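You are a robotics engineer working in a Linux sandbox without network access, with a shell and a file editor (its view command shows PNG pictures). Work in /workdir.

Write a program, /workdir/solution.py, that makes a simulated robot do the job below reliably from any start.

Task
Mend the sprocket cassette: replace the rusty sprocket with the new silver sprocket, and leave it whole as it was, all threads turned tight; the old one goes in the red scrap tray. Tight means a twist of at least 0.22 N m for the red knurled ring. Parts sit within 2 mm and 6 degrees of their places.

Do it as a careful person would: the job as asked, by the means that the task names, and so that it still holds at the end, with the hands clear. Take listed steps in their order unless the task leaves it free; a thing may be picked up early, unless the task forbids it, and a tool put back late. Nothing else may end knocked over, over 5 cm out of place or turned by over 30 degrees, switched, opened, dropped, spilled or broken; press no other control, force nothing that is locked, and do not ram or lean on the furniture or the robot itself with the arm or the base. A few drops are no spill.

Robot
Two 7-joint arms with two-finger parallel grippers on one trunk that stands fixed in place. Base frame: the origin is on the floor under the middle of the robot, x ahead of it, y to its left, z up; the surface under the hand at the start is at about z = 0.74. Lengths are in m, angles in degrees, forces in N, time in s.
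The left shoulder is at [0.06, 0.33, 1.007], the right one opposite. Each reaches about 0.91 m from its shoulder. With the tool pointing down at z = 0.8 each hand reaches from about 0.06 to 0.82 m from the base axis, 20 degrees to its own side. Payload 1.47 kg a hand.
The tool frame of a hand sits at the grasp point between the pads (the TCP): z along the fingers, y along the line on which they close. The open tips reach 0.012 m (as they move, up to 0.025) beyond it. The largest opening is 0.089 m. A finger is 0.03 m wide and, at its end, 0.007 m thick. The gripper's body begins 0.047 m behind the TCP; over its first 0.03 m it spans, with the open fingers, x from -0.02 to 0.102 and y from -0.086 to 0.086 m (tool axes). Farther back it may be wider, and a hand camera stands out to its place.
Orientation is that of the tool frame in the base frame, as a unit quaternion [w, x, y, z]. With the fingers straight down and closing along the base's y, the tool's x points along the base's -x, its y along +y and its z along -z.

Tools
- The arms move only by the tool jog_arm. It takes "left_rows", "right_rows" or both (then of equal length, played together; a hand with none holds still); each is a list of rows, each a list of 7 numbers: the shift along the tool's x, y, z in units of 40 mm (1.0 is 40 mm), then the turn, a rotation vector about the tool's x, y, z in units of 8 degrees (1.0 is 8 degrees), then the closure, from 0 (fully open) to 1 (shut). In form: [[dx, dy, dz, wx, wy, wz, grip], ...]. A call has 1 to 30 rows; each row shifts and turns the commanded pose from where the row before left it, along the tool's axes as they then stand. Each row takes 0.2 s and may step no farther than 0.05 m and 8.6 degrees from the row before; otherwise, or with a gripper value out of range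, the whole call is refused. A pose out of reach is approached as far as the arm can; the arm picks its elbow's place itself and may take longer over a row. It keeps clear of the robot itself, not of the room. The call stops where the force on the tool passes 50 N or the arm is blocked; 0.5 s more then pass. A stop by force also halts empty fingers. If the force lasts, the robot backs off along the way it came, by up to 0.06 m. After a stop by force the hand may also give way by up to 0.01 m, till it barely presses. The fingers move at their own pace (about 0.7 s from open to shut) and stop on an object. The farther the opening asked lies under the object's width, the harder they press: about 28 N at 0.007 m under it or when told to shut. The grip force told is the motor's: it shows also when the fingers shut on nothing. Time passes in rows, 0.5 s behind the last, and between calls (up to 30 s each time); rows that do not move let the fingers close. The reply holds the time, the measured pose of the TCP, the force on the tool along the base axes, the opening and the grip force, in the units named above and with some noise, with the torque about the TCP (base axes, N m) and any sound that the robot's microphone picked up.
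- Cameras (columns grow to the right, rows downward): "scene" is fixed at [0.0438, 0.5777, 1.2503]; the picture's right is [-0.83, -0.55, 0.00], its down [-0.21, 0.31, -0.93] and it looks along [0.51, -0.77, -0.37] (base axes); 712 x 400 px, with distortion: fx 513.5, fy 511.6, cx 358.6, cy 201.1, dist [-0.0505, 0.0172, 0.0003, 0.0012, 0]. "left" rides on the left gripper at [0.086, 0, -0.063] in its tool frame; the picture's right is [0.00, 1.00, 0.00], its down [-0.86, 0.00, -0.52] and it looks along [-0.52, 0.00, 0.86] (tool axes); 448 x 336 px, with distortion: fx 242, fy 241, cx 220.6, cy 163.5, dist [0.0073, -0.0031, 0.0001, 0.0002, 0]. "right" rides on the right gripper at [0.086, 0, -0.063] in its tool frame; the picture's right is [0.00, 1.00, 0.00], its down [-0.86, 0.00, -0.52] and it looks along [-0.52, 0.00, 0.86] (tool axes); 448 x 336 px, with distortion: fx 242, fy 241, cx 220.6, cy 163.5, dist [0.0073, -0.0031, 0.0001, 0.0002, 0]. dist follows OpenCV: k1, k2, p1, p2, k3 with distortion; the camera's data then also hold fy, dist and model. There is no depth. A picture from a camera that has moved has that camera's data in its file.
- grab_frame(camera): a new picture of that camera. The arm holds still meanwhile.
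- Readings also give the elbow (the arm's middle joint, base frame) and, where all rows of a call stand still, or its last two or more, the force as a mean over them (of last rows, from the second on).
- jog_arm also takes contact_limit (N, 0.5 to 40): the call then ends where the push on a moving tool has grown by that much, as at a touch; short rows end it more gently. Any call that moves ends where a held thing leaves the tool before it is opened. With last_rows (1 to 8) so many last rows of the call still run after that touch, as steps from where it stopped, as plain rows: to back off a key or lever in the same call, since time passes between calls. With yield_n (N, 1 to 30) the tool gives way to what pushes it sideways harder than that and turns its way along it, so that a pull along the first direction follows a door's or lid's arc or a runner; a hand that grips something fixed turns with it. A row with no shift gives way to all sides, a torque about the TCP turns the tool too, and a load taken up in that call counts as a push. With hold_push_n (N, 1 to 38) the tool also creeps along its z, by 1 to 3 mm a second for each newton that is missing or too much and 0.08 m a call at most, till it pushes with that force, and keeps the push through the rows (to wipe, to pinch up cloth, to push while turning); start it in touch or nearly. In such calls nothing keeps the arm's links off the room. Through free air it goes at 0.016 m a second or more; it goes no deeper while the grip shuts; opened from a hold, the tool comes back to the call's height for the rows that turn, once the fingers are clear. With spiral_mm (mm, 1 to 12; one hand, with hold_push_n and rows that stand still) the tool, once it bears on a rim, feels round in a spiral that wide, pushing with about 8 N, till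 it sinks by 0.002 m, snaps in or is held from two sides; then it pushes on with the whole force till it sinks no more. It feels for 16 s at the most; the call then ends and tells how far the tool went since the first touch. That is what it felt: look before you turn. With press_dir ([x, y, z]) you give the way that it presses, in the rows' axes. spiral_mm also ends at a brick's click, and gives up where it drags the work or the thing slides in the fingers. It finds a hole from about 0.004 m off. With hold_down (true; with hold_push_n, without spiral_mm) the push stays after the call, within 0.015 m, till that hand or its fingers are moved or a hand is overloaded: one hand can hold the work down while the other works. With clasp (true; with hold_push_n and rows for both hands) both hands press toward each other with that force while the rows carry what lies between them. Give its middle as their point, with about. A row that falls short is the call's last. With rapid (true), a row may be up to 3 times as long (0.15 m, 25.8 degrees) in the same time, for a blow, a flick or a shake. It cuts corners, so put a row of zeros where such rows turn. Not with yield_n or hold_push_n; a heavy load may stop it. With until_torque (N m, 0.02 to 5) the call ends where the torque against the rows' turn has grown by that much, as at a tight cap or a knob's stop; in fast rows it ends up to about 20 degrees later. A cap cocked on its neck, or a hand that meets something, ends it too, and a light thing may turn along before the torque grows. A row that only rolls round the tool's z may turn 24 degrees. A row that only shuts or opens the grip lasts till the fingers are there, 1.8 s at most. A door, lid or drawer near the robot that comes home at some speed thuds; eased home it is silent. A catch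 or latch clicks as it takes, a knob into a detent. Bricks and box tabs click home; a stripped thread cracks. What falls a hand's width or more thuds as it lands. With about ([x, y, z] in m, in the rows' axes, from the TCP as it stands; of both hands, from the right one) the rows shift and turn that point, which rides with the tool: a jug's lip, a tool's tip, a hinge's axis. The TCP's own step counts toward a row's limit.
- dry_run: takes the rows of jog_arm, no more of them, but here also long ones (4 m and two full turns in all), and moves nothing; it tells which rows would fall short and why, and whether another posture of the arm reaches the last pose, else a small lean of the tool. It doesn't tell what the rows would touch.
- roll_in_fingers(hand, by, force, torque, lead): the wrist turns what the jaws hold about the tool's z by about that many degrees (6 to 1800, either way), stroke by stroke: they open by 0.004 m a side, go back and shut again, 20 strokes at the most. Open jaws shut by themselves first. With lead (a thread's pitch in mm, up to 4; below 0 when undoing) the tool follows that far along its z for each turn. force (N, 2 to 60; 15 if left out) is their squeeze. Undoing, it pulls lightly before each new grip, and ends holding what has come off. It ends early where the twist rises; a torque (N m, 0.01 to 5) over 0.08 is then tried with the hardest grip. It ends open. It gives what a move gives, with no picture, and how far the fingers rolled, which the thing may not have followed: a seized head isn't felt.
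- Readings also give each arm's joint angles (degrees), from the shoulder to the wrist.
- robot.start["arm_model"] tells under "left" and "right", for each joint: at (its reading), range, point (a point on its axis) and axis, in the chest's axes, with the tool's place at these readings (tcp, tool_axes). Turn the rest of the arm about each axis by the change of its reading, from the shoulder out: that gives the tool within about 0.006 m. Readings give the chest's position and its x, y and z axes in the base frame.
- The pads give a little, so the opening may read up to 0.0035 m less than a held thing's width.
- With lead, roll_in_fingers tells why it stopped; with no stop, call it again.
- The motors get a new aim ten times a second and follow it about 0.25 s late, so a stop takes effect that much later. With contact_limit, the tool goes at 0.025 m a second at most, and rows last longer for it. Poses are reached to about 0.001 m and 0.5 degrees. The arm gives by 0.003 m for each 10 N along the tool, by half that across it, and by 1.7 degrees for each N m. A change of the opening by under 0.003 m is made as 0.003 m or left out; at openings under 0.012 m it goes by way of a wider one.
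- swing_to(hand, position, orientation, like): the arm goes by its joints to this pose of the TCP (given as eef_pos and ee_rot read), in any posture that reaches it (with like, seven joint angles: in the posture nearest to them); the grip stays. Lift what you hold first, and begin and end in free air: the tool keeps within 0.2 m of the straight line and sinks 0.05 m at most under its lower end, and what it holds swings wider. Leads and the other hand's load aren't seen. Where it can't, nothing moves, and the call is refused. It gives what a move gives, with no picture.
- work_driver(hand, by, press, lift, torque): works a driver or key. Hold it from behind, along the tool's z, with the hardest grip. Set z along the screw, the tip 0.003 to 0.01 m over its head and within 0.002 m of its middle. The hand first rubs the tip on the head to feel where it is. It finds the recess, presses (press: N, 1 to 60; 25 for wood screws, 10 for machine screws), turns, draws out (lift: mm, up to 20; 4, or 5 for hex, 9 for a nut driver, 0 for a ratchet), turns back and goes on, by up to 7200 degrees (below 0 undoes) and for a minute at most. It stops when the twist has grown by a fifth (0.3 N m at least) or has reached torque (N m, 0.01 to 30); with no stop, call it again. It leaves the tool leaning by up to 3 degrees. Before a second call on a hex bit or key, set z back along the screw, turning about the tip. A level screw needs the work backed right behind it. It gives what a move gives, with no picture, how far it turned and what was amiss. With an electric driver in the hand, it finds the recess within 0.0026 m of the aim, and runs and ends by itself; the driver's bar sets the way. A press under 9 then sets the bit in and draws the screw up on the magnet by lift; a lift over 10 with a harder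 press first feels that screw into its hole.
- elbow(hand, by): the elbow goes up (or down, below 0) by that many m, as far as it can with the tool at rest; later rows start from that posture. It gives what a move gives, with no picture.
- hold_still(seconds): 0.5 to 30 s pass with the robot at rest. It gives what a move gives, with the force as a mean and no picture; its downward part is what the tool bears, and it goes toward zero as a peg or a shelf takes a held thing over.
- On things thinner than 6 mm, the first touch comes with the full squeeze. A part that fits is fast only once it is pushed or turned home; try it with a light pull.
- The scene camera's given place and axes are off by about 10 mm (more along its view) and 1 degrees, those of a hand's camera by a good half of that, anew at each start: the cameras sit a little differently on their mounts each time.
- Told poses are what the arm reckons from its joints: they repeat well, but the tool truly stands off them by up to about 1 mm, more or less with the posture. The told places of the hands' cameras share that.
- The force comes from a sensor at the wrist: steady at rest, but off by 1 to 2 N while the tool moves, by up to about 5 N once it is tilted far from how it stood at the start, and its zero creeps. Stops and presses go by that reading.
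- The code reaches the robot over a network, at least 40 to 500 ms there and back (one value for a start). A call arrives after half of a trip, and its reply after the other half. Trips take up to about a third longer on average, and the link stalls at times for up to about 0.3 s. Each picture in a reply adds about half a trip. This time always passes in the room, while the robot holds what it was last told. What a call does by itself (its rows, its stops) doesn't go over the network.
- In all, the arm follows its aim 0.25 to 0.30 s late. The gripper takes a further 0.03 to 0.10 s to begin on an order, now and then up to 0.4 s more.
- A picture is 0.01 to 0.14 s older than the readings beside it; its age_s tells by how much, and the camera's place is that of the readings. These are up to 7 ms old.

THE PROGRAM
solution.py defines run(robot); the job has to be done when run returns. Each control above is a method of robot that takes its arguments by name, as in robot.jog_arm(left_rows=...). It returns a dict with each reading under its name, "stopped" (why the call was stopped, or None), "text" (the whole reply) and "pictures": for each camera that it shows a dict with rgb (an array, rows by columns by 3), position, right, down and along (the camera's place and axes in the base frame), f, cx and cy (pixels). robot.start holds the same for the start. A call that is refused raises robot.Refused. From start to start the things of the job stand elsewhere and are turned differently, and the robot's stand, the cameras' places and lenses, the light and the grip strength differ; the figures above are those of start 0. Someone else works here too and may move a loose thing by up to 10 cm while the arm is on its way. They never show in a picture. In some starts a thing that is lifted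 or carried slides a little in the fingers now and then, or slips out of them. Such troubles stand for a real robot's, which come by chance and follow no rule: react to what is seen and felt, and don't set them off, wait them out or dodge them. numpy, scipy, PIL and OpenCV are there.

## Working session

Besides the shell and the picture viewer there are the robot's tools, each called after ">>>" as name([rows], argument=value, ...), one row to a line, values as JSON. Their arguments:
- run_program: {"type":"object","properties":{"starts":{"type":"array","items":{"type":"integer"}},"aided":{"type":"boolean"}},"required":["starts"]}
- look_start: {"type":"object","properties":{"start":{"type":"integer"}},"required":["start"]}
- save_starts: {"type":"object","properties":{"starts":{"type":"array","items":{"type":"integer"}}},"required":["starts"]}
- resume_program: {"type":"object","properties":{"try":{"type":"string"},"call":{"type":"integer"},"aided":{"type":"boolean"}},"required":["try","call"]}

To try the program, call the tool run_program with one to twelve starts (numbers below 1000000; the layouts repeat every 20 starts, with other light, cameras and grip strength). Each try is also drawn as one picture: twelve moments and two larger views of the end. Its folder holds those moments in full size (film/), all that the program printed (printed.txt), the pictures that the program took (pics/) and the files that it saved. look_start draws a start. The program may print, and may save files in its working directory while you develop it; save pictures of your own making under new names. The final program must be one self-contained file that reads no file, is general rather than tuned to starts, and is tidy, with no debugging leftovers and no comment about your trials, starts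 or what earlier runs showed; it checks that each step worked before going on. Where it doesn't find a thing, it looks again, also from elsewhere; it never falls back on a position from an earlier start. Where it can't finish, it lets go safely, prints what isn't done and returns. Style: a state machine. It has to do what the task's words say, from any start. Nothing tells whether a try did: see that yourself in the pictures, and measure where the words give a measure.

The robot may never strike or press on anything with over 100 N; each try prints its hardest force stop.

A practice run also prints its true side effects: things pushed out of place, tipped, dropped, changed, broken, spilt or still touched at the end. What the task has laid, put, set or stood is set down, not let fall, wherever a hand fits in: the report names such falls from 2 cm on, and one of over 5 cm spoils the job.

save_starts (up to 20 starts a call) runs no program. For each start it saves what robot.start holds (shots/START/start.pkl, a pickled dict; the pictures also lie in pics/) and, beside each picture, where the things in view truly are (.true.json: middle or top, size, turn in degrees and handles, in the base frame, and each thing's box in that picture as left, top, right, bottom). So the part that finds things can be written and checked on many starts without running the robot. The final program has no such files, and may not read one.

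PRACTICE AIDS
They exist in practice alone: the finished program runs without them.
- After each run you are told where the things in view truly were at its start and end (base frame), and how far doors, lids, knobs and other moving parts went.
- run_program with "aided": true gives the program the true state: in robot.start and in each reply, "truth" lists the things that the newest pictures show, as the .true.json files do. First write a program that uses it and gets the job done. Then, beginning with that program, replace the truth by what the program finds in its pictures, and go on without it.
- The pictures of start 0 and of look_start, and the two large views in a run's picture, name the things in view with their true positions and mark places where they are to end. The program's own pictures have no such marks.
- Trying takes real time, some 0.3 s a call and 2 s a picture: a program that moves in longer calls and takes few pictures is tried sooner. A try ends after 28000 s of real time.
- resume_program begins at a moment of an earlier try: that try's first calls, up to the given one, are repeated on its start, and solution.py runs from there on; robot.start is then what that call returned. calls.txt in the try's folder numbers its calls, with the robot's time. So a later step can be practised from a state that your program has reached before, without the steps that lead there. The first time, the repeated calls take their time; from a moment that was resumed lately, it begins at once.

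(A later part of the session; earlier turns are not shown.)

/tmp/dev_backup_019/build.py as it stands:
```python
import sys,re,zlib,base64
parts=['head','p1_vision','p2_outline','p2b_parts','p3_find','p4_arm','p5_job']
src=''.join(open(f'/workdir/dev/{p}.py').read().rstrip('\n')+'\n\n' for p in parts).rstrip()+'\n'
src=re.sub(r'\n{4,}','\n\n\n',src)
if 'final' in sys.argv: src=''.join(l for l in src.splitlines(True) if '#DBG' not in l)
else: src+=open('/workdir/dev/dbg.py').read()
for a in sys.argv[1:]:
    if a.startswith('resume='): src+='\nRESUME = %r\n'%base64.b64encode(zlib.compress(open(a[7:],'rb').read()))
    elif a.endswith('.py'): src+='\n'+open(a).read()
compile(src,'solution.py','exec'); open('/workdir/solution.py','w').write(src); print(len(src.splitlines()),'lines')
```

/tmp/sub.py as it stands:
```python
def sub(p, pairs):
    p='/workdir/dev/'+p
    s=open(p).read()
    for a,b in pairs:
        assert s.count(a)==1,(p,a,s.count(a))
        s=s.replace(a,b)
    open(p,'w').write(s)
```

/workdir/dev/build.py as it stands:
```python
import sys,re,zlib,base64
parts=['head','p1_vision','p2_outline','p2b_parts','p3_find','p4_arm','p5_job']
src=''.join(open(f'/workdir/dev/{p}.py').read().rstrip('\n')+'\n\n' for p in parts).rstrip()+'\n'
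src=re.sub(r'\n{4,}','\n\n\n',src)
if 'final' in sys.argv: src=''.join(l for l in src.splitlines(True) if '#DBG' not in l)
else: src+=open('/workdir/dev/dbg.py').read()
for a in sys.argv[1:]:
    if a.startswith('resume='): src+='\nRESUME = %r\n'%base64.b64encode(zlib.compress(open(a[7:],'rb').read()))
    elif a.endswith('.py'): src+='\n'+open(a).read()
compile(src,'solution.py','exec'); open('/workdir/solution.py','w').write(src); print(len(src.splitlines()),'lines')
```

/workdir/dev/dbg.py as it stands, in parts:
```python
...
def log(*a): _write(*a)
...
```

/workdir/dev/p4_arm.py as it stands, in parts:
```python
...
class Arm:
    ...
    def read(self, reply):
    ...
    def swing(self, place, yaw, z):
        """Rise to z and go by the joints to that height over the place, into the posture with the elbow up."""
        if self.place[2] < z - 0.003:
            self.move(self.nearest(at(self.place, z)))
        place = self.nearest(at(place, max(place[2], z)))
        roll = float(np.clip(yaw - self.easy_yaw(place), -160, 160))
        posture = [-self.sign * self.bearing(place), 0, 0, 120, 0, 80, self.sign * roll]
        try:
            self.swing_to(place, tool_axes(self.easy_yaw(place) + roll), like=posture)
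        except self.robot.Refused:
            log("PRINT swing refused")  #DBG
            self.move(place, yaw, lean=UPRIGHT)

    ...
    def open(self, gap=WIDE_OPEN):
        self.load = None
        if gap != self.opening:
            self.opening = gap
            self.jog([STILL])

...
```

```bash
cd /workdir; cat dev/p1_vision.py dev/p2_outline.py
```

```text
# ---------------------------------------------------------------- pictures

def turn_z(degrees):
    c, s = math.cos(math.radians(degrees)), math.sin(math.radians(degrees))
    return np.array([[c, -s, 0.0], [s, c, 0.0], [0.0, 0.0, 1.0]])


def turn_about(vector):
    """Rotation matrix of a rotation vector in degrees."""
    return cv2.Rodrigues(np.radians(np.asarray(vector, float)))[0]


def wrap(angle, period=360.0):
    return (angle + period / 2) % period - period / 2


def at(place, z):
    return np.array([place[0], place[1], z], float)


def apart(a, b):
    return math.hypot(a[0] - b[0], a[1] - b[1])


class View:
    """A picture with its camera. `mount` (turn in degrees, shift in mm) corrects the told camera."""

    def __init__(self, picture, mount):
        self.rgb = np.asarray(picture["rgb"], np.float32)
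        self.smooth = cv2.GaussianBlur(self.rgb, (0, 0), 0.7)
        self.told_eye = np.asarray(picture["position"], float)
        self.told_axes = np.array([picture[k] for k in ("right", "down", "along")], float)
        self.focal = np.array([picture["f"], picture.get("fy", picture["f"])], float)
        self.middle = np.array([picture["cx"], picture["cy"]], float)
        self.dist = np.asarray(picture.get("dist", np.zeros(5)), float)
        self.clear = np.ones(self.rgb.shape[:2], np.uint8)
        self.set_mount(mount)

    def set_mount(self, mount):
        self.axes = turn_about(mount[:3]) @ self.told_axes
        self.eye = self.told_eye + self.told_axes.T @ np.asarray(mount[3:]) / 1000

    def project(self, points):
        q = (np.asarray(points, float) - self.eye) @ self.axes.T
        depth = np.maximum(q[..., 2], 1e-3)
        x, y = np.clip(q[..., 0] / depth, -2, 2), np.clip(q[..., 1] / depth, -2, 2)
        k1, k2, p1, p2, k3 = self.dist
        r2 = x * x + y * y
        gain = 1 + r2 * (k1 + r2 * (k2 + r2 * k3))
        u = x * gain + 2 * p1 * x * y + p2 * (r2 + 2 * x * x)
        v = y * gain + p1 * (r2 + 2 * y * y) + 2 * p2 * x * y
        return np.stack([u, v], -1) * self.focal + self.middle

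    def hide(self, corners, grow=0):
        """Mark the outline of a convex body as not to be looked at."""
        hull = cv2.convexHull(np.round(self.project(corners)).astype(np.int32))
        cv2.fillConvexPoly(self.clear, hull, 0)
        if grow:
            cv2.polylines(self.clear, [hull], True, 0, 2 * grow)

    def sample(self, pixels):
        """Colours at a 2-d array of pixels, and which of them are in sight."""
        pixels = pixels.astype(np.float32)
        colours = cv2.remap(self.smooth, pixels[..., 0], pixels[..., 1], cv2.INTER_CUBIC,
                            borderMode=cv2.BORDER_REPLICATE)
        seen = cv2.remap(self.clear, pixels[..., 0], pixels[..., 1], cv2.INTER_NEAREST)
        return colours, seen > 0

    def plan(self, grid, z):
        """The picture laid out on the level plane at height z."""
        return self.sample(self.project(grid.points(z)))


class Grid:
    """A square raster on a level plane: rows run along x, columns along y."""

    def __init__(self, middle, half, cell):
        steps = np.arange(-round(half / cell), round(half / cell) + 1) * cell
        self.cell = cell
        self.x, self.y = np.meshgrid(middle[0] + steps, middle[1] + steps, indexing="ij")

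    def points(self, z):
        return np.stack([self.x, self.y, np.full_like(self.x, z)], -1)

    def place(self, index):
        return np.array([self.x[index], self.y[index]])

    def distance(self, place):
        return np.hypot(self.x - place[0], self.y - place[1])

    def polar(self, radius):
        """Radius and angle of the cells of a filter kernel."""
        steps = np.arange(-math.ceil(radius / self.cell), math.ceil(radius / self.cell) + 1) * self.cell
        x, y = np.meshgrid(steps, steps, indexing="ij")
        return np.hypot(x, y), np.arctan2(y, x)

    def mean(self, image, inner, outer):
        """Mean of the image over an annulus round each cell."""
        r, _ = self.polar(outer)
        kernel = ((r >= inner) & (r <= outer)).astype(np.float32)
        return correlate(image, kernel / kernel.sum())


def correlate(image, kernel):
    return cv2.filter2D(np.asarray(image, np.float32), -1, kernel.astype(np.float32),
                        borderType=cv2.BORDER_CONSTANT)


def peak(score):
    return np.unravel_index(np.argmax(score), score.shape)


def ramp(value, low, high):
    return np.clip((value - low) / (high - low), 0, 1)


def tones(rgb, gain):
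    """Brightness and two hues. With a high `gain` on the hues, shadows count for little."""
    r, g, b = np.moveaxis(np.log(np.maximum(rgb, 0) + 15), -1, 0)
    return np.stack([63 * (r + g + b - 14), 78 * gain * (r - b), 45 * gain * (r - 2 * g + b)], -1)


def redness(rgb):
    r, g, b = np.moveaxis(rgb, -1, 0)
    return ramp((r - 2 * g + b) / (r + g + b + 20), 0.08, 0.22) * ramp((r - b) / (r + b + 20), 0.1, 0.2)

# ---------------------------------------------------------------- outlines of the parts

def circle(radius, z=0.0, count=72):
    angle = np.arange(count) * 2 * math.pi / count
    return np.stack([radius * np.cos(angle), radius * np.sin(angle), np.full(count, z)], -1)


class Outline:
    """Rim of a part's top face in the part's own frame, and points on that face."""
    reaches = (3.5, 3.0, 2.5, 2.0, 1.5, 1.5)      # how many pixels off its edges are sought, round by round

    def __init__(self, rim, face):
        along = np.roll(rim, -1, 0) - np.roll(rim, 1, 0)
        self.rim, self.face, self.along = rim, face, along / np.linalg.norm(along, axis=1, keepdims=True)

    def colour(self, view, place, axes):
        """The colour that the picture shows where the face would lie."""
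        face, seen = view.sample(view.project(self.face @ axes.T + place)[None])
        return np.median(face[seen] if seen.any() else face[0], axis=0)

    def walled(self, eye):
        """The points of the rim where the side wall shows from there."""
        sight = eye - self.rim
        return np.sum(sight * np.cross(self.along, [0.0, 0.0, 1.0]), 1) > 0.1 * np.abs(sight[:, 2])

    def showing(self, eye):
        """How much each point of the rim counts as an edge from there."""
        return 1.0 * ~self.walled(eye)

    def fitting(self, eye, inside, outside, colour):
        """How well the colours on the two sides of an edge suit each point of the rim."""
        return likeness(inside, colour)


class RedDrum(Outline):
    """Both ends of this part's wall show: red lies beyond the upper one, but not beyond its foot."""
    reaches = (8.0, 6.0, 4.0, 3.0, 2.0, 1.5)

    def __init__(self, radius, wall):
        super().__init__(circle(radius, count=120), circle(0.8 * radius))
        self.rim, self.along = np.vstack([self.rim, self.rim - [0, 0, wall]]), np.vstack([self.along] * 2)
        self.foot = self.rim[:, 2] < 0

    def showing(self, eye):
        return np.where(self.walled(eye), 0.5, 1.0 * ~self.foot)

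    def fitting(self, eye, inside, outside, colour):
        upper = likeness(inside, colour) * np.where(self.walled(eye)[:, None], redness(outside), 1.0)
        return np.where(self.foot[:, None], redness(inside) * (1 - redness(outside)), upper)


def toothed(teeth, radius, tooth):
    """Outline of a sprocket whose x axis runs through a gap between two teeth."""
    share, depth = np.array(tooth).T
    angle = np.linspace(0, 2 * math.pi, 200 * teeth + 1)
    r = radius - np.interp(np.abs(angle * teeth / (2 * math.pi) % 1 - 0.5), share, depth)
    x, y = r * np.cos(angle), r * np.sin(angle)
    length = np.r_[0, np.cumsum(np.hypot(np.diff(x), np.diff(y)))]
    marks = np.arange(24 * teeth) * length[-1] / (24 * teeth)
    rim = np.stack([np.interp(marks, length, x), np.interp(marks, length, y), np.zeros(len(marks))], -1)
    return Outline(rim, circle(radius - depth[-1] - 0.0012))


class Edges:
    """The picture's edges that lie within `reach` pixels of an outline placed in the room."""

    def __init__(self, view, outline, place, axes, reach):
        colour = outline.colour(view, place, axes)
        points, eye = outline.rim, (view.eye - place) @ axes
        pixels = view.project(points @ axes.T + place)
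        ahead = view.project((points + 1e-4 * outline.along) @ axes.T + place) - pixels
        normal = ahead[:, ::-1] * [-1, 1] / np.linalg.norm(ahead, axis=1, keepdims=True)

        steps = np.arange(-reach - 1.5, reach + 1.75, 0.5)
        profile, seen = view.sample(pixels[:, None] + steps[:, None] * normal[:, None])
        share = outline.showing(eye) * seen.all(1)
        slope = np.linalg.norm(profile[:, 4:-2] - profile[:, 2:-4], axis=2)
        fitting = outline.fitting(eye, profile[:, :-6], profile[:, 6:], colour)
        best = np.argmax(slope * fitting * np.exp(-0.5 * (steps[3:-3] / reach) ** 2), axis=1)
        row = np.arange(len(best))
        for _ in range(2):
            best = np.clip(best, 1, slope.shape[1] - 2)
            best += np.argmax([slope[row, best + k] for k in (-1, 0, 1)], axis=0) - 1
        found = (best > 0) & (best < slope.shape[1] - 1)
        best = np.clip(best, 1, slope.shape[1] - 2)
        before, top, after = (slope[row, best + k] for k in (-1, 0, 1))
        offset = steps[best + 3] + 0.25 * np.clip((after - before) / np.maximum(2 * top - before - after, 1e-3), -1, 1)
        weight = share * ramp(top, 2.0, 10.0) * ramp(fitting[row, best], 0.05, 0.5)
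        found &= weight > 0

        self.view, self.expected = view, share.sum()
        self.points, self.normal, self.weight = points[found], normal[found], weight[found]
        self.pixels = (pixels + offset[:, None] * normal)[found]

    def misses(self, place, axes):
        return np.sum((self.view.project(self.points @ axes.T + place) - self.pixels) * self.normal, 1)

    def agreement(self, place, axes):
        """Share of the outline in sight that an edge bears out."""
        return float(np.sum(self.weight * (np.abs(self.misses(place, axes)) < 0.6))) / max(self.expected, 40)


def likeness(rgb, colour):
    """1 where the hue is that of `colour` and the brightness not far from it."""
    total, wanted = rgb.sum(-1) + 60, colour.sum() + 60
    tint = (colour + 20) / wanted
    hue = np.linalg.norm((rgb + 20) / total[..., None] - tint, axis=-1)
    hue /= 0.035 + 0.2 * np.linalg.norm(tint - 1 / 3)
    return np.exp(-0.5 * (hue ** 2 + (np.log(np.maximum(total, 1) / wanted) / 0.35) ** 2))


class Sighting:
    """Where a part is: the middle of its top face, its axes, and how well the picture agrees."""

    def __init__(self, place, axes, quality=0.0):
        self.place, self.axes, self.quality = np.asarray(place, float), axes, quality

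    def carried(self, place, axes):
        """This pose, given in a frame that stands at `place` with `axes`, in the room."""
        return Sighting(place + axes @ self.place, axes @ self.axes, self.quality)

    def within(self, place, axes):
        """The reverse of `carried`."""
        return Sighting(axes.T @ (self.place - place), axes.T @ self.axes, self.quality)

    def at_height(self, z, eye):
        """The same, shifted along the line of sight from `eye`: that is where a picture tells least."""
        sight = self.place - eye
        return Sighting(eye + sight * (z - eye[2]) / sight[2], self.axes, self.quality)

    def levelled(self):
        """The same without a tilt so slight that it is only the picture's doubt."""
        return self if self.tilt > 6 else Sighting(self.place, turn_z(self.yaw), self.quality)

    @property
    def yaw(self):
        return math.degrees(math.atan2(self.axes[1, 0] - self.axes[0, 1], self.axes[0, 0] + self.axes[1, 1]))

    @property
    def tilt(self):
        return math.degrees(math.acos(min(1.0, self.axes[2, 2])))


def fit_outline(view, outline, guess, z_spread, tilt_spread):
    """Lay the outline on the picture's edges. The spreads (mm, degrees) say how sure the guess is."""
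    spread = np.array([20, 20, z_spread, tilt_spread, tilt_spread, 20])

    def pose(x):
        return guess.place + x[:3] / 1000, turn_about(x[3:]) @ guess.axes

    x = np.zeros(6)
    for reach in outline.reaches:
        edges = Edges(view, outline, *pose(x), reach)
        miss = edges.misses(*pose(x))
        slopes = np.stack([(edges.misses(*pose(x + 0.01 * unit)) - miss) / 0.01 for unit in np.eye(6)], 1)
        step = np.zeros(6)
        for slack in np.geomspace(0.6 * reach, 0.25 * reach, 8):
            pull = slopes.T * 0.5 * edges.weight / (slack ** 2 + (miss + slopes @ step) ** 2)
            step = -np.linalg.solve(pull @ slopes + np.diag(spread ** -2.0), pull @ miss + x / spread ** 2)
        x += step
    return Sighting(*pose(x), edges.agreement(*pose(x)))
```

```bash
cd /workdir; cat dev/p2b_parts.py dev/p3_find.py dev/dbg.py; cat dev/x2.py dev/sum.sh dev/lg.sh; ls runs/021_start109 | head -50
```

```text
# ---------------------------------------------------------------- the parts

class Part:
    """A round plate with a collar under it. `seat` is the height of its top in the cassette."""

    def __init__(self, name, radius, seat, outline):
        self.name, self.radius, self.seat, self.outline = name, radius, seat, outline
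        self.width = 2 * radius - 0.0004
        self.seen = None            # where it was last seen lying loose
        self.oriented = False       # whether that sighting tells its whole turn
        self.flipped = False        # whether it is held upside down
        self.home_yaw = None        # how it was turned in the cassette

    def find(self, view, around, within, heights, guess=None, z_spread=2.0, tilt_spread=3.0):
        """The best sighting near `around` with its top at one of the heights, or None."""
        guesses = [guess] if guess else []
        grid = Grid(around, within + self.radius + 0.01, 0.001)
        for z in heights:
            score, yaw = self.match(view, grid, z)
            score[grid.distance(around) > within] = 0
            for _ in range(3 if within < 0.05 else 5):
                best = peak(score)
                if score[best] < 0.2:
                    break
                guesses.append(Sighting(at(grid.place(best), z), turn_z(yaw[best])))
                score[grid.distance(grid.place(best)) < (0.004 if within < 0.05 else 0.015)] = 0
        found = None
        for guess in guesses:
            seen = fit_outline(view, self.outline, guess, z_spread, tilt_spread)
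            seen.quality -= 0.06 * max(seen.tilt / tilt_spread - 1, 0)
            if seen.quality > (found.quality if found else 0.35) and self.coloured(view, seen):
                found = seen
                if found.quality > 0.7:
                    break
        return found

    def find_roughly(self, view, around, z):
        """The same through a camera that has not been measured yet."""
        return self.find(view, around, 0.04, z + np.array([0, 9, -9, 18, -18, 27]) / 1000, z_spread=20.0)

    def body(self, place):
        """Corners of the room that the part takes, with a margin."""
        return np.vstack([circle(self.radius + 0.006, z) for z in (0.002, -self.height - 0.004)]) + place

    def lies_flipped(self, seen_z, felt_z, floor):
        """Upside down, the plate rests on the floor instead of on the collar."""
        return min(seen_z, felt_z) - floor < (self.plate + self.height) / 2

    def coloured(self, view, seen):
        return colour_name(self.outline.colour(view, seen.place, seen.axes)) == self.colour


def colour_name(rgb):
    r, g, b = rgb / (rgb.sum() + 30)
    if r - b < 0.085:
        return "grey"
    return "red" if r - g > 0.21 else "gold" if g - b > r - g + 0.03 else "brown"


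class Ring(Part):
    colour = "red"
    height, plate = 0.0124, 0.008
    bite, touch_gap = 0.008, 0.026      # how deep it is gripped; the opening at which its top is felt

    def __init__(self):
        super().__init__("red ring", 0.0199, 0.0, RedDrum(0.0199, 0.0075))

    def match(self, view, grid, z):
        """For each cell: how much the red round it has the ring's shape, and a turn of no meaning."""
        rgb, seen = view.plan(grid, z - 0.003)
        red = redness(rgb) * seen
        score = grid.mean(red, 0.013, 0.0195) - grid.mean(red, 0.0215, 0.028) - 0.2 * grid.mean(red, 0.0, 0.008)
        return score, np.zeros_like(score)

    def orient(self, view, seen, expected=None):
        return seen

    def grip_yaw(self, own_yaw, near):
        return near


class Sprocket(Part):
    height, plate = 0.005, 0.002
    bite, touch_gap = 0.004, 0.042

    def __init__(self, name, colour, teeth, radius, seat, tooth=NEW_TOOTH):
        super().__init__(name, radius, seat, toothed(teeth, radius, tooth))
        self.colour, self.teeth = colour, teeth

    def match(self, view, grid, z):
        """For each cell: how much the band round it looks like the teeth, and how they are turned."""
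        rgb, seen = view.plan(grid, z - 0.0007)
        seen = seen.astype(np.float32)
        rgb = tones(rgb, 7.0 if self.colour == "brown" else 1.5) * seen[..., None]
        r, angle = grid.polar(self.radius)
        inner, outer = self.radius - 0.0048, self.radius - 0.0008
        band = (r >= inner) & (r <= outer)
        wave = band * np.exp(1j * self.teeth * angle) / band.sum()

        def ripple(image):
            return correlate(image, wave.real) + 1j * correlate(image, wave.imag)

        share = grid.mean(seen, inner, outer)
        cover = np.maximum(share, 0.01)[..., None]
        mean = grid.mean(rgb, inner, outer) / cover
        spread = np.sum(grid.mean(rgb * rgb, inner, outer) / cover - mean * mean, -1)
        solid = (self.radius - 0.0078, self.radius - 0.0058)
        own = grid.mean(rgb, *solid) / np.maximum(grid.mean(seen, *solid), 0.01)[..., None] - mean
        own /= np.linalg.norm(own, axis=-1, keepdims=True) + 1e-3
        swing = np.sum((ripple(rgb) - mean * ripple(seen)[..., None]) / cover * own, -1)
        score = math.sqrt(2) * np.abs(swing) / np.sqrt(np.maximum(spread, 0) + 30) * ramp(share, 0.3, 0.7)
        return score, (np.degrees(np.angle(swing)) + 180) / self.teeth

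    def under(self, view, seen):
        """The sighting of this sprocket in the cassette, given that of the ring; None if it is not there."""
        guesses = [Sighting(seen.place + [0, 0, self.seat], turn_z(k * 90 / self.teeth)) for k in range(4)]
        best = max((fit_outline(view, self.outline, guess, 5.0, 3.0) for guess in guesses), key=lambda s: s.quality)
        return best if best.quality > 0.35 else None

    def orient(self, view, seen, expected=None):
        """Turn the sighting on by whole teeth till its x axis runs through a notch of the bore.

        The teeth tell the turn finely but only up to their pitch; the notches tell which tooth it is.
        """
        def colours(*radii):
            points = np.stack([circle(r, count=360) for r in radii])
            return view.sample(view.project(points @ seen.axes.T + seen.place))[0]

        hollow = np.linalg.norm(colours(0.0168, 0.0172, 0.0176) - colours(0.0192), axis=2).mean(0)
        usual = cv2.GaussianBlur(np.tile(hollow, 3)[None], (0, 0), 25)[0, 360:720]
        notches = np.mean((hollow - usual) / (usual + 8) * np.exp(1j * SPLINES * np.radians(np.arange(360))))
        turns = np.arange(self.teeth) * 360 / self.teeth
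        cost = (wrap(turns - np.degrees(np.angle(notches)) / SPLINES, 360 / SPLINES) * abs(notches) / 0.2) ** 2
        if expected is not None:
            cost += np.minimum((wrap(seen.yaw + turns - expected) / 5) ** 2, 4)
        log("   notch", self.name, abs(notches), wrap(turns[np.argmin(cost)] - np.degrees(np.angle(notches)) / SPLINES, 40), "yaw", wrap(seen.yaw + turns[np.argmin(cost)]), "expected", expected)  #DBG
        return Sighting(seen.place, seen.axes @ turn_z(turns[np.argmin(cost)]), seen.quality)

    def grip_yaw(self, own_yaw, near):
        """The hand's yaw close to `near` at which the pads lie flat on the rim, so that it cannot tip."""
        return near + wrap(own_yaw - near, 360 / FLATS)


def calibrate(sightings):
    """Find how the camera truly sits on the hand, from views of level parts that lie on one upright axis.

    `sightings` lists (view, part, true height of its top, where the camera as told saw it).
    Returns the mount, the axis' place, and the sightings as the true camera gives them.
    """
    if len({id(view) for view, *_ in sightings}) < 4:
        raise Trouble("too few pictures show the part")
    guess = np.mean([seen.place[:2] for *_, seen in sightings], axis=0)

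    def corrected(x):
        for view, _, _, seen in sightings:
            view.set_mount(x[:6])
            yield seen.within(view.told_eye, view.told_axes.T).carried(view.eye, view.axes.T)

    def misses(x):
        return np.array([np.r_[(true.place - at(guess + x[6:] / 1000, z)) / 0.0004,
                               true.axes[:2, 2] * (part.radius / 0.05) ** 2 / 0.005]
                         for (_, part, z, _), true in zip(sightings, corrected(x))])

    x = np.zeros(8)
    for loss in ("linear", "soft_l1"):
        x = least_squares(lambda y: np.r_[misses(y).ravel(), y[:6] / MOUNT_SPREAD], x, loss=loss).x
    log("   calibrated", x, len(sightings), np.abs(misses(x)).max(1).round(1))  #DBG
    if np.median(np.abs(misses(x)).max(1)) > 3:
        raise Trouble("the pictures do not agree with each other")
    return x[:6], guess + x[6:] / 1000, list(corrected(x))

# ---------------------------------------------------------------- the table and the tray

def bare_table(view, grid, z, wood=None):
    """Which cells show nothing but the table's wood, which are in sight at all, and the wood's tone."""
    rgb, seen = view.plan(grid, z)
    rgb = cv2.GaussianBlur(rgb, (0, 0), 0.004 / grid.cell) + 4
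    r, g, b = np.moveaxis(np.log(np.maximum(rgb, 1)), -1, 0)
    tone = np.stack([r - g, r - 2 * g + b, (r + g + b) / 3], -1)
    brown = seen & (r - g > 0.12) & (r - g < 0.45) & (g - b > 0.12)
    if wood is None:
        wood = np.median(tone[brown], axis=0) if brown.any() else np.zeros(3)
    off = tone - wood
    return seen & (np.abs(off[..., :2]).max(-1) < 0.055) & (np.abs(off[..., 2]) < 0.5), seen, wood


def find_tray(view, around, table):
    """The largest red patch: its middle, the way of its long side, and whether it is the whole tray."""
    grid = Grid(around, 0.35, 0.002)
    red = np.ones(grid.x.shape, bool)
    for z in (table + 0.003, table + TRAY_RIM):
        rgb, seen = view.plan(grid, z)
        red &= seen & (redness(rgb) > 0.4)
    red = cv2.morphologyEx(red.astype(np.uint8), cv2.MORPH_OPEN, np.ones((5, 5), np.uint8))
    patches = cv2.findContours(red, cv2.RETR_EXTERNAL, cv2.CHAIN_APPROX_NONE)[0]
    patch = max(patches, key=cv2.contourArea, default=None)
    if patch is None or cv2.contourArea(patch) * grid.cell ** 2 < 0.3 * TRAY_SIZE[0] * TRAY_SIZE[1]:
        return None
    cells = patch[:, 0, ::-1].astype(np.float32)
    middle, size, angle = cv2.minAreaRect(cells)
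    whole = np.abs(np.sort(size)[::-1] * grid.cell - TRAY_SIZE).max() < 0.012
    place = grid.place((0, 0)) + np.array(middle) * grid.cell
    return place, angle + (90 if size[1] > size[0] else 0), whole


def tray_margin(tray, points):
    """How far inside the tray's rim the points lie."""
    middle, way = tray
    along = np.abs((points[..., :2] - middle) @ turn_z(way)[:2, :2])
    return np.min(np.array(TRAY_SIZE) / 2 - along, axis=-1)

import pickle, base64
TRUTH = {}
CLOCK = [0.0]
CALLS = [0]
LAST = ['']
RESUME = None
def _fmt(x):
    if isinstance(x, (float, np.floating)): return f"{x:.4f}".rstrip("0") if abs(x) < 1 else f"{x:.2f}"
    if isinstance(x, (list, tuple, np.ndarray)): return "[" + " ".join(_fmt(y) for y in x) + "]"
    return str(x)
def _write(*a):
    with open("log.txt", "a") as f: f.write(f"{CLOCK[0]:6.1f} " + " ".join(_fmt(x) for x in a) + "\n")
def log(*a): _write(*a)
def log_call(arm, reply, n='', limits=None):
    skip = ('left_eef','left_ee_','right_eef','right_ee_','chest','left_elbow','right_elbow','time_s','left_ft','right_ft','left_torque','right_torque','left_finger','right_finger','left_joint a','right_joint a','left_mean','right_mean')
    t = [l for l in reply['text'].split('\n') if not l.startswith(skip) and 'joints allow' not in l and 'changed by as much' not in l]
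    _write("      .", arm.side[0], f"#{CALLS[0]}", LAST[0], arm.place * 1000, arm.yaw, "off", ((arm.place - arm.aim) * 1000).round(1), "J", np.round(reply[arm.side + "_joint angles"]).astype(int), "F", arm.force, "T", arm.torque, "gap", arm.gap * 1000, arm.squeeze, "STOP" if reply["stopped"] else "", " | ".join(t)[:300])
    if any(w in reply['text'] for w in ('thud', 'crack', 'sound', 'left the')): _write("HEARD", " | ".join(t)[:300])
def log_truth(reply):
    out = []
    for x in reply.get("truth") or []:
        if not any(w in x["name"] for w in ("sprocket", "knurled", "red scrap")): continue
        old = TRUTH.get(x["name"]); TRUTH[x["name"]] = x
        if "centre" in x and (old is None or any(old.get(k) != x.get(k) for k in ("centre", "yaw", "tilt"))):
            out.append(f"{x['name']} {x['centre']} y{x.get('yaw')} t{x.get('tilt')}")
    _write("      PIC", CALLS[0], "; ".join(out))
_print = print
def print(*a):
    _write("PRINT", *a); _print(f"{CLOCK[0]:.0f}s", *a)
_PARTS = ("ring", "black", "gold", "rusty", "silver")
def _pack(job, x):
    if isinstance(x, Part): return ("@part", next(n for n in _PARTS if getattr(job, n) is x))
    if isinstance(x, Arm): return ("@arm", job.arms.index(x))
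    if isinstance(x, Sighting): return ("@seen", x.place, x.axes, x.quality)
    if isinstance(x, Grid): return ("@grid", x.x, x.y, x.cell)
    if isinstance(x, list): return [_pack(job, y) for y in x]
    return x
def _unpack(job, x):
    if isinstance(x, list): return [_unpack(job, y) for y in x]
    if isinstance(x, tuple) and isinstance(x[0], str):
        if x[0] == "@part": return getattr(job, x[1])
        if x[0] == "@arm": return job.arms[x[1]]
        if x[0] == "@seen": return Sighting(*x[1:])
        if x[0] == "@grid":
            g = Grid((0, 0), 0.01, 0.01); g.x, g.y, g.cell = x[1:]; return g
    return x
def _owners(job):
    yield "job", job, [k for k in vars(job) if k not in _PARTS + ("robot", "arms", "largest", "visits", "goal")]
    for n in _PARTS: yield n, getattr(job, n), [k for k in vars(getattr(job, n)) if k in ("seen", "oriented", "home_yaw", "flipped")]
    for a in job.arms: yield a.side, a, ["opening", "mount", "calibrated", "wood", "load", "grasp", "depth", "aim", "aim_axes"]
def log_state(job, state):
    if state.__name__ in ("choose", "recover"): return
    log("STATE", state.__name__, job.part.name if job.part else "", f"#{CALLS[0]}")
    data = {n: {k: _pack(job, getattr(o, k)) for k in keys} for n, o, keys in _owners(job)}
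    data["calls"], data["state"] = CALLS[0], state.__name__
    pickle.dump(data, open(f"state_{CALLS[0]}.pkl", "wb"))
class _Counting:
    def __init__(self, robot): self._robot = robot
    def __getattr__(self, name):
        f = getattr(self._robot, name)
        if name in ("start", "Refused"): return f
        def call(**k):
            CALLS[0] += 1; LAST[0] = len(k.get('left_rows') or k.get('right_rows')) if name == 'jog_arm' else name
            r = f(**k); CLOCK[0] = r.get("time_s", CLOCK[0]); return r
        return call
def make_job(robot):
    job = Repair(_Counting(robot)); job.first = "choose"
    if RESUME:
        import zlib
        data = pickle.loads(zlib.decompress(base64.b64decode(RESUME))); CALLS[0] = data["calls"]
        for n, o, _ in _owners(job):
            for k, v in data[n].items(): setattr(o, k, _unpack(job, v))
        job.first = data["state"]
    return job
def run(robot):
    job = make_job(robot)
    if job.first == "note_loss": job.note_loss()
    job.run()
def run(robot):
    job = make_job(robot); arm = job.arm; part = job.gold; under = job.rusty
    def z_of():
        r = job.robot.grab_frame(camera=arm.side)
        return " ".join(f'{x["name"][:1]} {x["centre"][2]} {x.get("yaw")} t{x.get("tilt")}' for x in r["truth"] if x["name"] in ("rusty sprocket", "gold sprocket"))
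    def trial(name, yaw, lift, act):
        job.travel(at(job.hub, job.high), part.grip_yaw(job.hub_yaw(), yaw))
        over = job.feel_top(part)
        arm.take(part, Sighting(at(job.hub, job.top + part.seat + over), turn_z(job.seat_yaw(part))), 0.004)
        z0 = arm.place[2]
        arm.feel(-lift, limit=15.0)
        a = z_of(); out = act()
        log("TEST", name, (arm.place[2] - z0) * 1000, out, "|", a, "|", z_of())
        job.lower(part, job.top + part.seat)
        arm.open(part.width + 0.012)
    def twist():
        arm.twist(6, stride=3); t = arm.torque[2]; arm.twist(-6, stride=6); return t
    def shift():
        arm.jog([[0, 0.002, 0, 0, 0, 0]] * 3); f = arm.force; arm.jog([[0, -0.006, 0, 0, 0, 0]]); return f
    for k in range(10): trial("twist", -50 - 20 * (k % 3), 0.0103, twist)
    for k in range(6): trial("shift", -50 - 20 * (k % 3), 0.0115, shift)
#!/bin/bash
# short digest of runs: sum.sh 014
for d in /workdir/runs/$1*; do echo "== $(basename $d) end $(tail -1 $d/log.txt | cut -c1-7) $(grep -m1 '  hub ' $d/log.txt | cut -c9-)"
grep -E 'PRINT|HEARD|NOT SEEN|pressed|spiralled' $d/log.txt | cut -c1-170 | head -${2:-14}
echo "   short: $(grep lowered $d/log.txt | awk '{printf "%s:%.1f ",$3,$NF}')"; done
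#!/bin/bash
# lg.sh run from to [all]
if [ -n "$4" ]; then cat /workdir/runs/$1/log.txt; else grep -v '  \. [lr] ' /workdir/runs/$1/log.txt | grep -v ' notch \| raw z'; fi | awk -v a=$2 -v b=$3 '$1>=a && $1<=b' | cut -c1-${W:-230}
calls.txt
film
film.png
log.txt
pics
printed.txt
solution.py
state_0.pkl
state_110.pkl
state_112.pkl
state_115.pkl
state_131.pkl
state_140.pkl
state_151.pkl
state_159.pkl
state_170.pkl
state_178.pkl
state_189.pkl
state_199.pkl
state_216.pkl
state_222.pkl
state_230.pkl
state_243.pkl
state_250.pkl
state_258.pkl
state_26.pkl
state_272.pkl
state_278.pkl
state_286.pkl
state_298.pkl
state_304.pkl
state_31.pkl
state_314.pkl
state_319.pkl
state_329.pkl
state_333.pkl
state_343.pkl
state_348.pkl
state_358.pkl
state_363.pkl
state_373.pkl
state_378.pkl
state_388.pkl
state_393.pkl
state_4.pkl
state_403.pkl
state_407.pkl
state_417.pkl
state_422.pkl
state_432.pkl
```

```bash
cd /workdir; grep STATE runs/021_start109/log.txt | head -12; W=200 dev/lg.sh 021_start109 150 230; python3 dev/build.py resume=runs/021_start109/state_115.pkl
```

```text
   0.0 STATE find_cassette  #0
   6.8 STATE measure_cassette  #4
  40.6 STATE survey  #26
  49.1 STATE unscrew red ring #31
 174.0 STATE lay_down red ring #88
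 179.5 STATE note_loss red ring #89
 181.1 STATE fetch red ring #92
 212.9 STATE lay_down red ring #110
 217.2 STATE note_loss red ring #112
 219.0 STATE fetch red ring #115
 247.2 STATE lay_down red ring #131
 264.2 STATE pull black sprocket #140
 174.0       PIC 88 
 174.0    in hand red ring offset [-1.11 -0.2946 12.75] deep -0.2763 moved [0.2273 -0.6471 0.7185] 0.0054 tilt 0.9285 q 0.8362 at [0.579 0.0798 0.9335]
 174.0 STATE lay_down red ring #88
 179.5 HEARD heard: thud | stopped in row 21 (left hand): the held thing left the tool; the commanded pose is now the measured one
 179.5 PRINT the red ring slipped out of the fingers
 179.5 STATE note_loss red ring #89
 181.1       PIC 91 
 181.1 STATE fetch red ring #92
 189.1       PIC 96 
 189.1    on hub None
 192.3       PIC 98 
 197.0       PIC 101 
 197.0    seen red ring [445.93 72.55 752.07] 0.0326 0.3428 0.9887 yaw 1.03 1.29 crowded [0. 0. 0.]
 202.8    touch red ring found-expected 0.7595
 212.9       PIC 110 
 212.9    in hand red ring offset [-0.188 -0.1903 16.05] deep -0.0741 moved [0.2509 0.532 -0.0752] 0.0203 tilt 0.2479 q 0.7907 at [0.4454 0.0724 0.7972]
 212.9 STATE lay_down red ring #110
 217.2 HEARD heard: thud | stopped in row 3 (left hand): the held thing left the tool; the commanded pose is now the measured one
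 217.2 PRINT the red ring slipped out of the fingers
 217.2 STATE note_loss red ring #112
 219.0       PIC 114 
 219.0 STATE fetch red ring #115
 222.7       PIC 117 
 222.7    on hub None
 226.1       PIC 119 
1662 lines
```

>>> resume_program(try="021_start109", call=115, aided=true)

```text
start 109: the program ran to its end; ended at 762 s after 275 calls; force stops 0; side effects: none; picture: runs/028_start109/film.png
truly, at the start (base frame, m): new silver sprocket middle [0.571, 0.212, 0.766], turned -90.0 degrees; gold sprocket middle [0.58, 0.08, 0.879], turned -90.0 degrees; black sprocket middle [0.58, 0.08, 0.884], turned -90.0 degrees; red knurled ring middle [0.58, 0.08, 0.888], turned -90.0 degrees; rusty sprocket middle [0.58, 0.08, 0.874], turned -90.0 degrees; scrap tray top [0.553, -0.106, 0.744], turned -76.0 degrees; red scrap tray middle [0.553, -0.106, 0.752], turned -76.0 degrees
truly, at the end (base frame, m): new silver sprocket middle [0.58, 0.08, 0.874], turned -90.0 degrees; gold sprocket middle [0.58, 0.081, 0.879], turned -90.0 degrees; black sprocket middle [0.58, 0.081, 0.884], turned -90.0 degrees; red knurled ring middle [0.58, 0.08, 0.888], turned 139.0 degrees; rusty sprocket middle [0.552, -0.108, 0.746], turned -122.0 degrees; scrap tray top [0.553, -0.106, 0.744], turned -76.0 degrees
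762s The cassette is mended and the rusty sprocket lies in the scrap tray.
```

```bash
cd /workdir; grep -E 'STATE|PRINT|HEARD' runs/028_start109/log.txt | head -20; W=260 dev/lg.sh 028_start109 219 300 all | head -90
```

```text
   0.0 STATE fetch red ring #115
 247.3 STATE turn_over red ring #131
 278.5 PRINT swing refused
 292.6 STATE lay_down red ring #144
 306.0 STATE pull black sprocket #151
 330.3 STATE lay_down black sprocket #164
 345.4 STATE pull gold sprocket #172
 364.4 STATE lay_down gold sprocket #183
 379.9 STATE pull rusty sprocket #191
 400.2 STATE scrap rusty sprocket #202
 417.5 STATE fetch silver sprocket #212
 450.3 STATE fit silver sprocket #229
 462.9 STATE check_seat silver sprocket #235
 473.9 STATE fetch gold sprocket #243
 496.7 STATE fit gold sprocket #256
 509.2 STATE check_seat gold sprocket #262
 520.1 STATE fetch black sprocket #270
 548.9 STATE fit black sprocket #284
 560.7 STATE check_seat black sprocket #290
 571.4 STATE fetch red ring #298
 222.7       . l #116 7 [579.40 80.60 950.80] 19.34 off [-0.1 0.3 -0.] J [17 21 10 92 -4 67 -132] F [0.2 -0.3 0.2] T [0.06 0.05 0.01] gap 88.40 0.  
 222.7       PIC 117 new silver sprocket [0.571, 0.212, 0.766] y-90.0 t0; gold sprocket [0.58, 0.08, 0.879] y-90.0 t0; black sprocket [0.58, 0.08, 0.884] y-90.0 t0; red knurled ring [0.448, 0.055, 0.746] y-22.0 t180; rusty sprocket [0.58, 0.08, 0.874] y-90.0 t
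 222.7    on hub None
 226.1       . l #118 9 [382.70 16.90 1020.10] 0.9167 off [-0.7 0.6 -0.1] J [23 -6 20 114 2 71 -137] F [0.2 -0.5 0.5] T [0.08 0.05 0.] gap 88.40 0.1  
 226.1       PIC 119 
 229.1       . l #120 5 [447.50 54.40 940.70] -0.4584 off [0.2 0. -0.1] J [20 3 16 118 -1 59 -144] F [0.1 -0.4 -0.1] T [0.07 0.02 0.01] gap 88.40 0.1  
 231.3       . l #121 6 [446.60 54.50 819.60] -0.3438 off [-0.7 0.1 -0.4] J [20 14 15 127 -6 40 -141] F [0.2 -0.4 0.1] T [0.07 0.05 -0.01] gap 88.40 0.  
 231.3       PIC 122 
 231.3    seen red ring [448.63 54.91 747.32] 0.0603 0. 0.9902 yaw -0.3438 -0.2923 crowded [0. 0. 0.]
 233.4       . l #123 1 [446.50 54.50 819.80] -0.3438 off [-0.8 0.1 -0.2] J [20 14 15 127 -6 40 -141] F [0.4 -0.3 0.1] T [0.05 0.07 -0.01] gap 26.40 0.  
 237.3       . l #124 16 [448.80 55.10 773.00] -0.3438 off [0.2 0.2 7.80] J [21 20 14 127 -9 33 -139] F [0.3 -0.1 0.7] T [0.05 0.05 0.] gap 26.40 0.3 STOP 
 237.3    touch red ring found-expected 0.8452
 238.7       . l #125 2 [448.60 55.30 775.00] -0.3438 off [-0.2 0.2 0.] J [21 20 14 127 -9 34 -139] F [0.4 0. 0.2] T [0.01 0.07 0.] gap 26.40 0.1  
 240.3       . l #126 1 [448.70 55.30 775.00] -0.3438 off [-0.1 0.2 0.] J [21 20 14 127 -9 34 -139] F [0.4 -0.1 0.3] T [0.02 0.07 0.] gap 51.30 0.1  
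 242.5       . l #127 6 [449.00 55.10 765.10] -0.3438 off [0.4 0.2 0.1] J [21 22 14 127 -10 32 -138] F [0.4 -0.4 0.4] T [0.07 0.07 0.01] gap 51.30 0.  
 243.8       . l #128 1 [449.10 55.00 765.20] -0.3438 off [0.5 0.1 0.2] J [21 22 14 127 -10 32 -138] F [0.4 -0.2 0.4] T [0.05 0.06 0.01] gap 39.60 27.60  
 246.0       . l #129 6 [448.80 55.10 776.80] -0.3438 off [0.2 0.2 -0.2] J [20 20 15 127 -9 34 -139] F [0.1 -0.5 -0.5] T [0.09 0.02 0.] gap 39.60 27.90  
 247.3       . l #130 2 [448.90 55.40 808.40] -0.3438 off [0.3 0.5 0.2] J [19 16 16 127 -7 38 -140] F [0.3 -0.3 -0.3] T [0.07 0.05 0.] gap 39.60 28.10  
 247.3       PIC 131 red knurled ring [0.448, 0.055, 0.789] y-22.0 t180
 247.3    raw z 0.6905
 247.3    in hand red ring offset [-0.093 -0.1559 17.75] deep 0.1379 moved [0.5609 -0.1045 0.1381] 0.0052 tilt 0.0439 q 0.8277 at [0.449 0.0552 0.7907]
 247.3 STATE turn_over red ring #131
 250.1       . l #132 6 [449.00 55.20 994.80] -0.4584 off [0.4 0.3 -0.] J [17 0 18 112 0 68 -145] F [0.1 -0.3 0.1] T [0.05 0.03 0.] gap 39.60 27.50  
 256.4       . l #133 swing_to [340.40 -0.2 1030.20] 270.00 off [0.4 -0.2 0.2] J [34 -17 -14 156 104 74 37] F [-0.1 3.40 -1.10] T [-0.14 0.05 -0.02] gap 39.60 27.70  
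 257.9       . r #134 1 [300.20 -400.30 1120.00] -50.05 off [0.2 -0.3 0.] J [-5 -43 -7 127 -4 96 -140] F [-0.3 0.1 0.2] T [-0.02 -0.06 -0.02] gap 50.80 0.  
 264.6       . r #135 swing_to [340.30 -115.90 1030.00] -369.74 off [0. 0. -0.3] J [4 -19 -11 159 82 92 140] F [-3.60 -2.50 -1.80] T [0.3 0.01 -0.51] gap 50.80 0.1  
 266.6       . r #136 5 [340.10 -53.90 1030.00] -369.90 off [-0.2 -0. -0.3] J [10 -19 -3 159 95 84 140] F [-3.60 -2.90 -1.90] T [0.3 -0.01 -0.52] gap 50.80 0.1  
 268.8       . r #137 6 [340.10 -41.90 1030.70] -369.90 off [-0.1 0. 0.4] J [12 -19 -2 159 98 83 140] F [-3.50 -2.60 -1.90] T [0.31 0. -0.5] gap 50.80 0.1  
 270.2       . r #138 1 [339.90 -42.10 1030.20] -369.89 off [-0.3 -0.2 -0.1] J [12 -19 -2 159 98 83 140] F [-3.40 -2.70 -2.20] T [0.32 0. -0.5] gap 39.60 28.20  
 271.6       . l #139 1 [340.10 -0.3 1029.60] 269.89 off [0.1 -0.3 -0.4] J [34 -16 -14 156 104 74 37] F [0.1 3.60 -0.6] T [-0.1 0.05 -0.07] gap 51.70 0.  
 273.8       . l #140 6 [339.50 79.90 1029.40] 269.89 off [-0.5 -0.1 -0.4] J [28 -22 -25 160 87 81 40] F [0.2 3.20 -0.6] T [-0.1 0.05 -0.07] gap 51.70 0.  
 278.5       . l #141 swing_to [299.70 400.10 1119.80] 50.05 off [-0.3 0.1 -0.2] J [-5 -43 -7 127 -4 96 -140] F [0.3 -0.3 0.] T [0.06 0.06 0.] gap 51.70 0.1  
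 278.5 PRINT swing refused
 286.0       . r #143 30 [340.50 -41.50 1030.60] -175.57 off [0.4 0.5 0.4] J [16 -32 12 146 55 57 -6] F [-2.40 -2.30 -0.8] T [0.36 -0.28 -0.23] gap 39.60 27.40  
 292.6       . r #144 28 [339.80 -41.40 1030.60] -0.1146 off [-0.1 0.7 0.4] J [36 -15 8 122 2 73 -136] F [-0.5 0. 0.1] T [-0.01 -0.07 -0.02] gap 39.60 27.70  
 292.6 STATE lay_down red ring #144
 294.9       . r #145 6 [444.30 16.40 940.30] -0.6875 off [0.8 0.1 -0.5] J [35 10 8 109 -2 61 -136] F [-0.1 -0.5 0.4] T [0.06 -0.03 -0.03] gap 39.60 27.90  
 296.6       . r #146 4 [443.60 16.30 864.90] -0.6875 off [0.1 0. -0.3] J [35 16 8 115 -3 50 -135] F [0. 0. 0.2] T [-0.01 -0.02 0.] gap 39.60 27.50  
 296.6       PIC 147 red knurled ring [0.444, 0.016, 0.842] y121.0 t0
 296.6    spot [0.4435 0.0163] seen 0.9147 not bare 0.
 299.2       . r #148 5 [443.70 15.70 787.00] -0.6875 off [0.2 -0.6 -0.1] J [35 24 8 118 -5 39 -134] F [-0.4 -0.1 0.1] T [0.01 -0.09 -0.01] gap 39.60 28.30  
```

View /workdir/runs/028_start109/film.png

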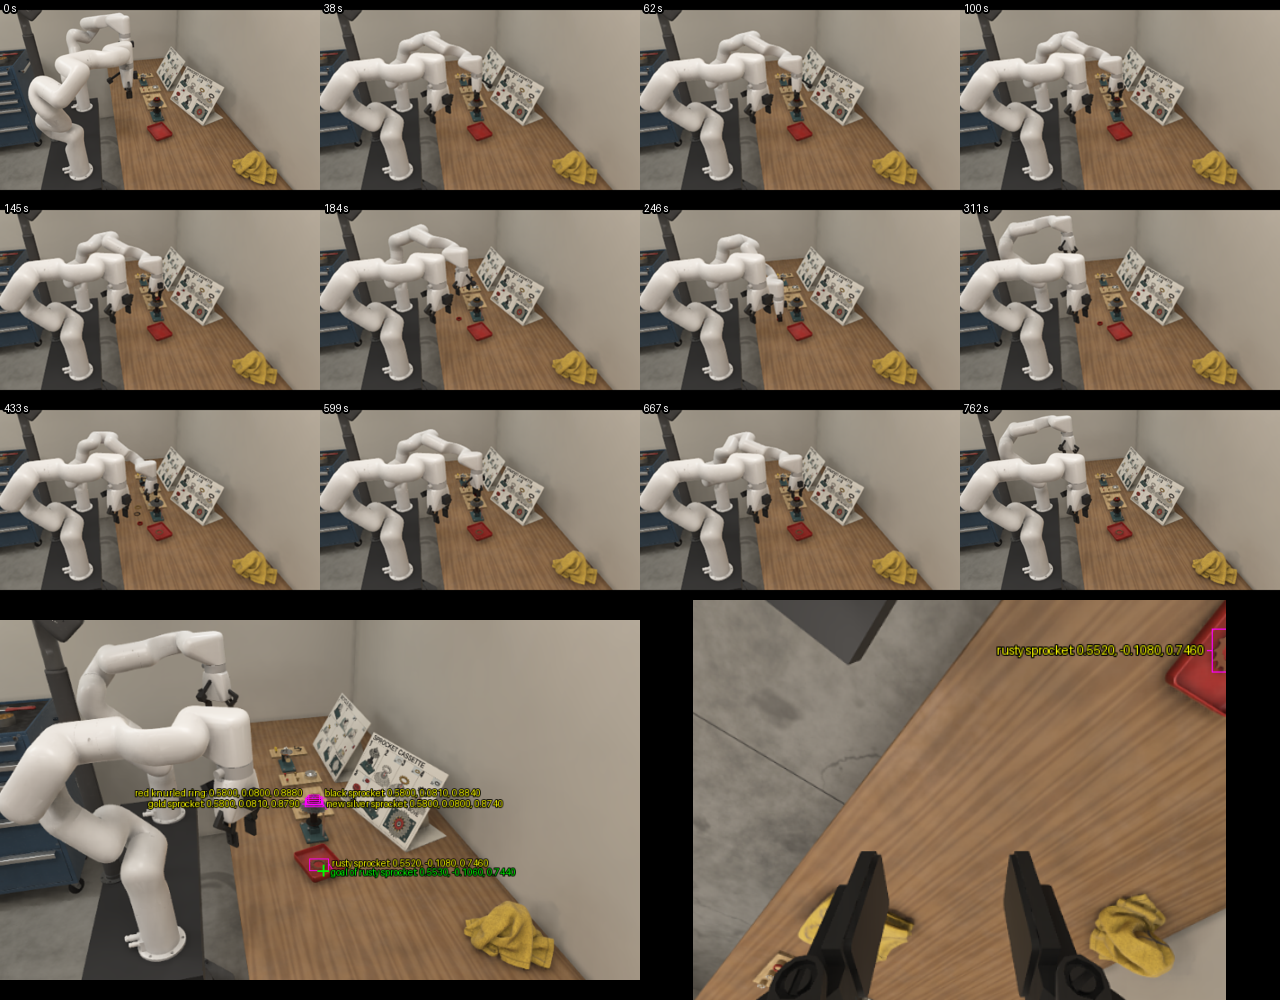

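```bash
cd /workdir; python3 - <<'E'
exec(open('/tmp/sub.py').read())
sub('p4_arm.py',[('''        except self.robot.Refused:
            log("PRINT swing refused")  #DBG
''','''        except self.robot.Refused:
            log("PRINT swing refused", __import__("sys").exc_info()[1])  #DBG
''')])
E
grep STATE runs/021_start100/log.txt | head -12; python3 dev/build.py resume=runs/021_start100/state_116.pkl
```

```text
   0.0 STATE find_cassette  #0
   4.9 STATE measure_cassette  #3
  29.1 STATE survey  #25
  36.3 STATE unscrew red ring #30
 139.7 STATE lay_down red ring #87
 151.7 STATE pull black sprocket #95
 169.7 STATE lay_down black sprocket #108
 181.6 STATE pull gold sprocket #116
 203.8 STATE pull gold sprocket #129
 224.9 STATE pull gold sprocket #142
 246.0 STATE pull gold sprocket #155
 261.0 STATE lay_down gold sprocket #166
1662 lines
```

>>> resume_program(try="021_start100", call=116, aided=true)

```text
start 100: the program ran to its end; ended at 512 s after 219 calls; force stops 0; side effects: none; picture: runs/029_start100/film.png
truly, at the start (base frame, m): new silver sprocket middle [0.504, 0.053, 0.766], turned -73.0 degrees; gold sprocket middle [0.53, -0.07, 0.879], turned -90.0 degrees; black sprocket middle [0.53, -0.07, 0.884], turned -90.0 degrees; red knurled ring middle [0.53, -0.07, 0.888], turned -90.0 degrees; rusty sprocket middle [0.53, -0.07, 0.874], turned -90.0 degrees; scrap tray top [0.445, -0.216, 0.744], turned -64.0 degrees; red scrap tray middle [0.445, -0.216, 0.752], turned -64.0 degrees
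truly, at the end (base frame, m): new silver sprocket middle [0.53, -0.07, 0.874], turned -90.0 degrees; gold sprocket middle [0.53, -0.07, 0.879], turned -90.0 degrees; black sprocket middle [0.53, -0.07, 0.884], turned -90.0 degrees; red knurled ring middle [0.53, -0.07, 0.888], turned 161.0 degrees; rusty sprocket middle [0.444, -0.213, 0.746], turned -106.0 degrees; scrap tray top [0.445, -0.216, 0.744], turned -64.0 degrees; red peg cap middle [0.505, 0.37, 0.763], turned -90.0 degrees; red peg cap middle [0.505, 0.318, 0.763], turned -90.0 degrees; brass striker ring middle [0.551, 0.37, 0.763], turned -90.0 degrees; red scrap tray middle [0.445, -0.216, 0.752], turned -64.0 degrees; brass striker ring middle [0.551, 0.318, 0.763], turned -90.0 degrees
512s The cassette is mended and the rusty sprocket lies in the scrap tray.
```

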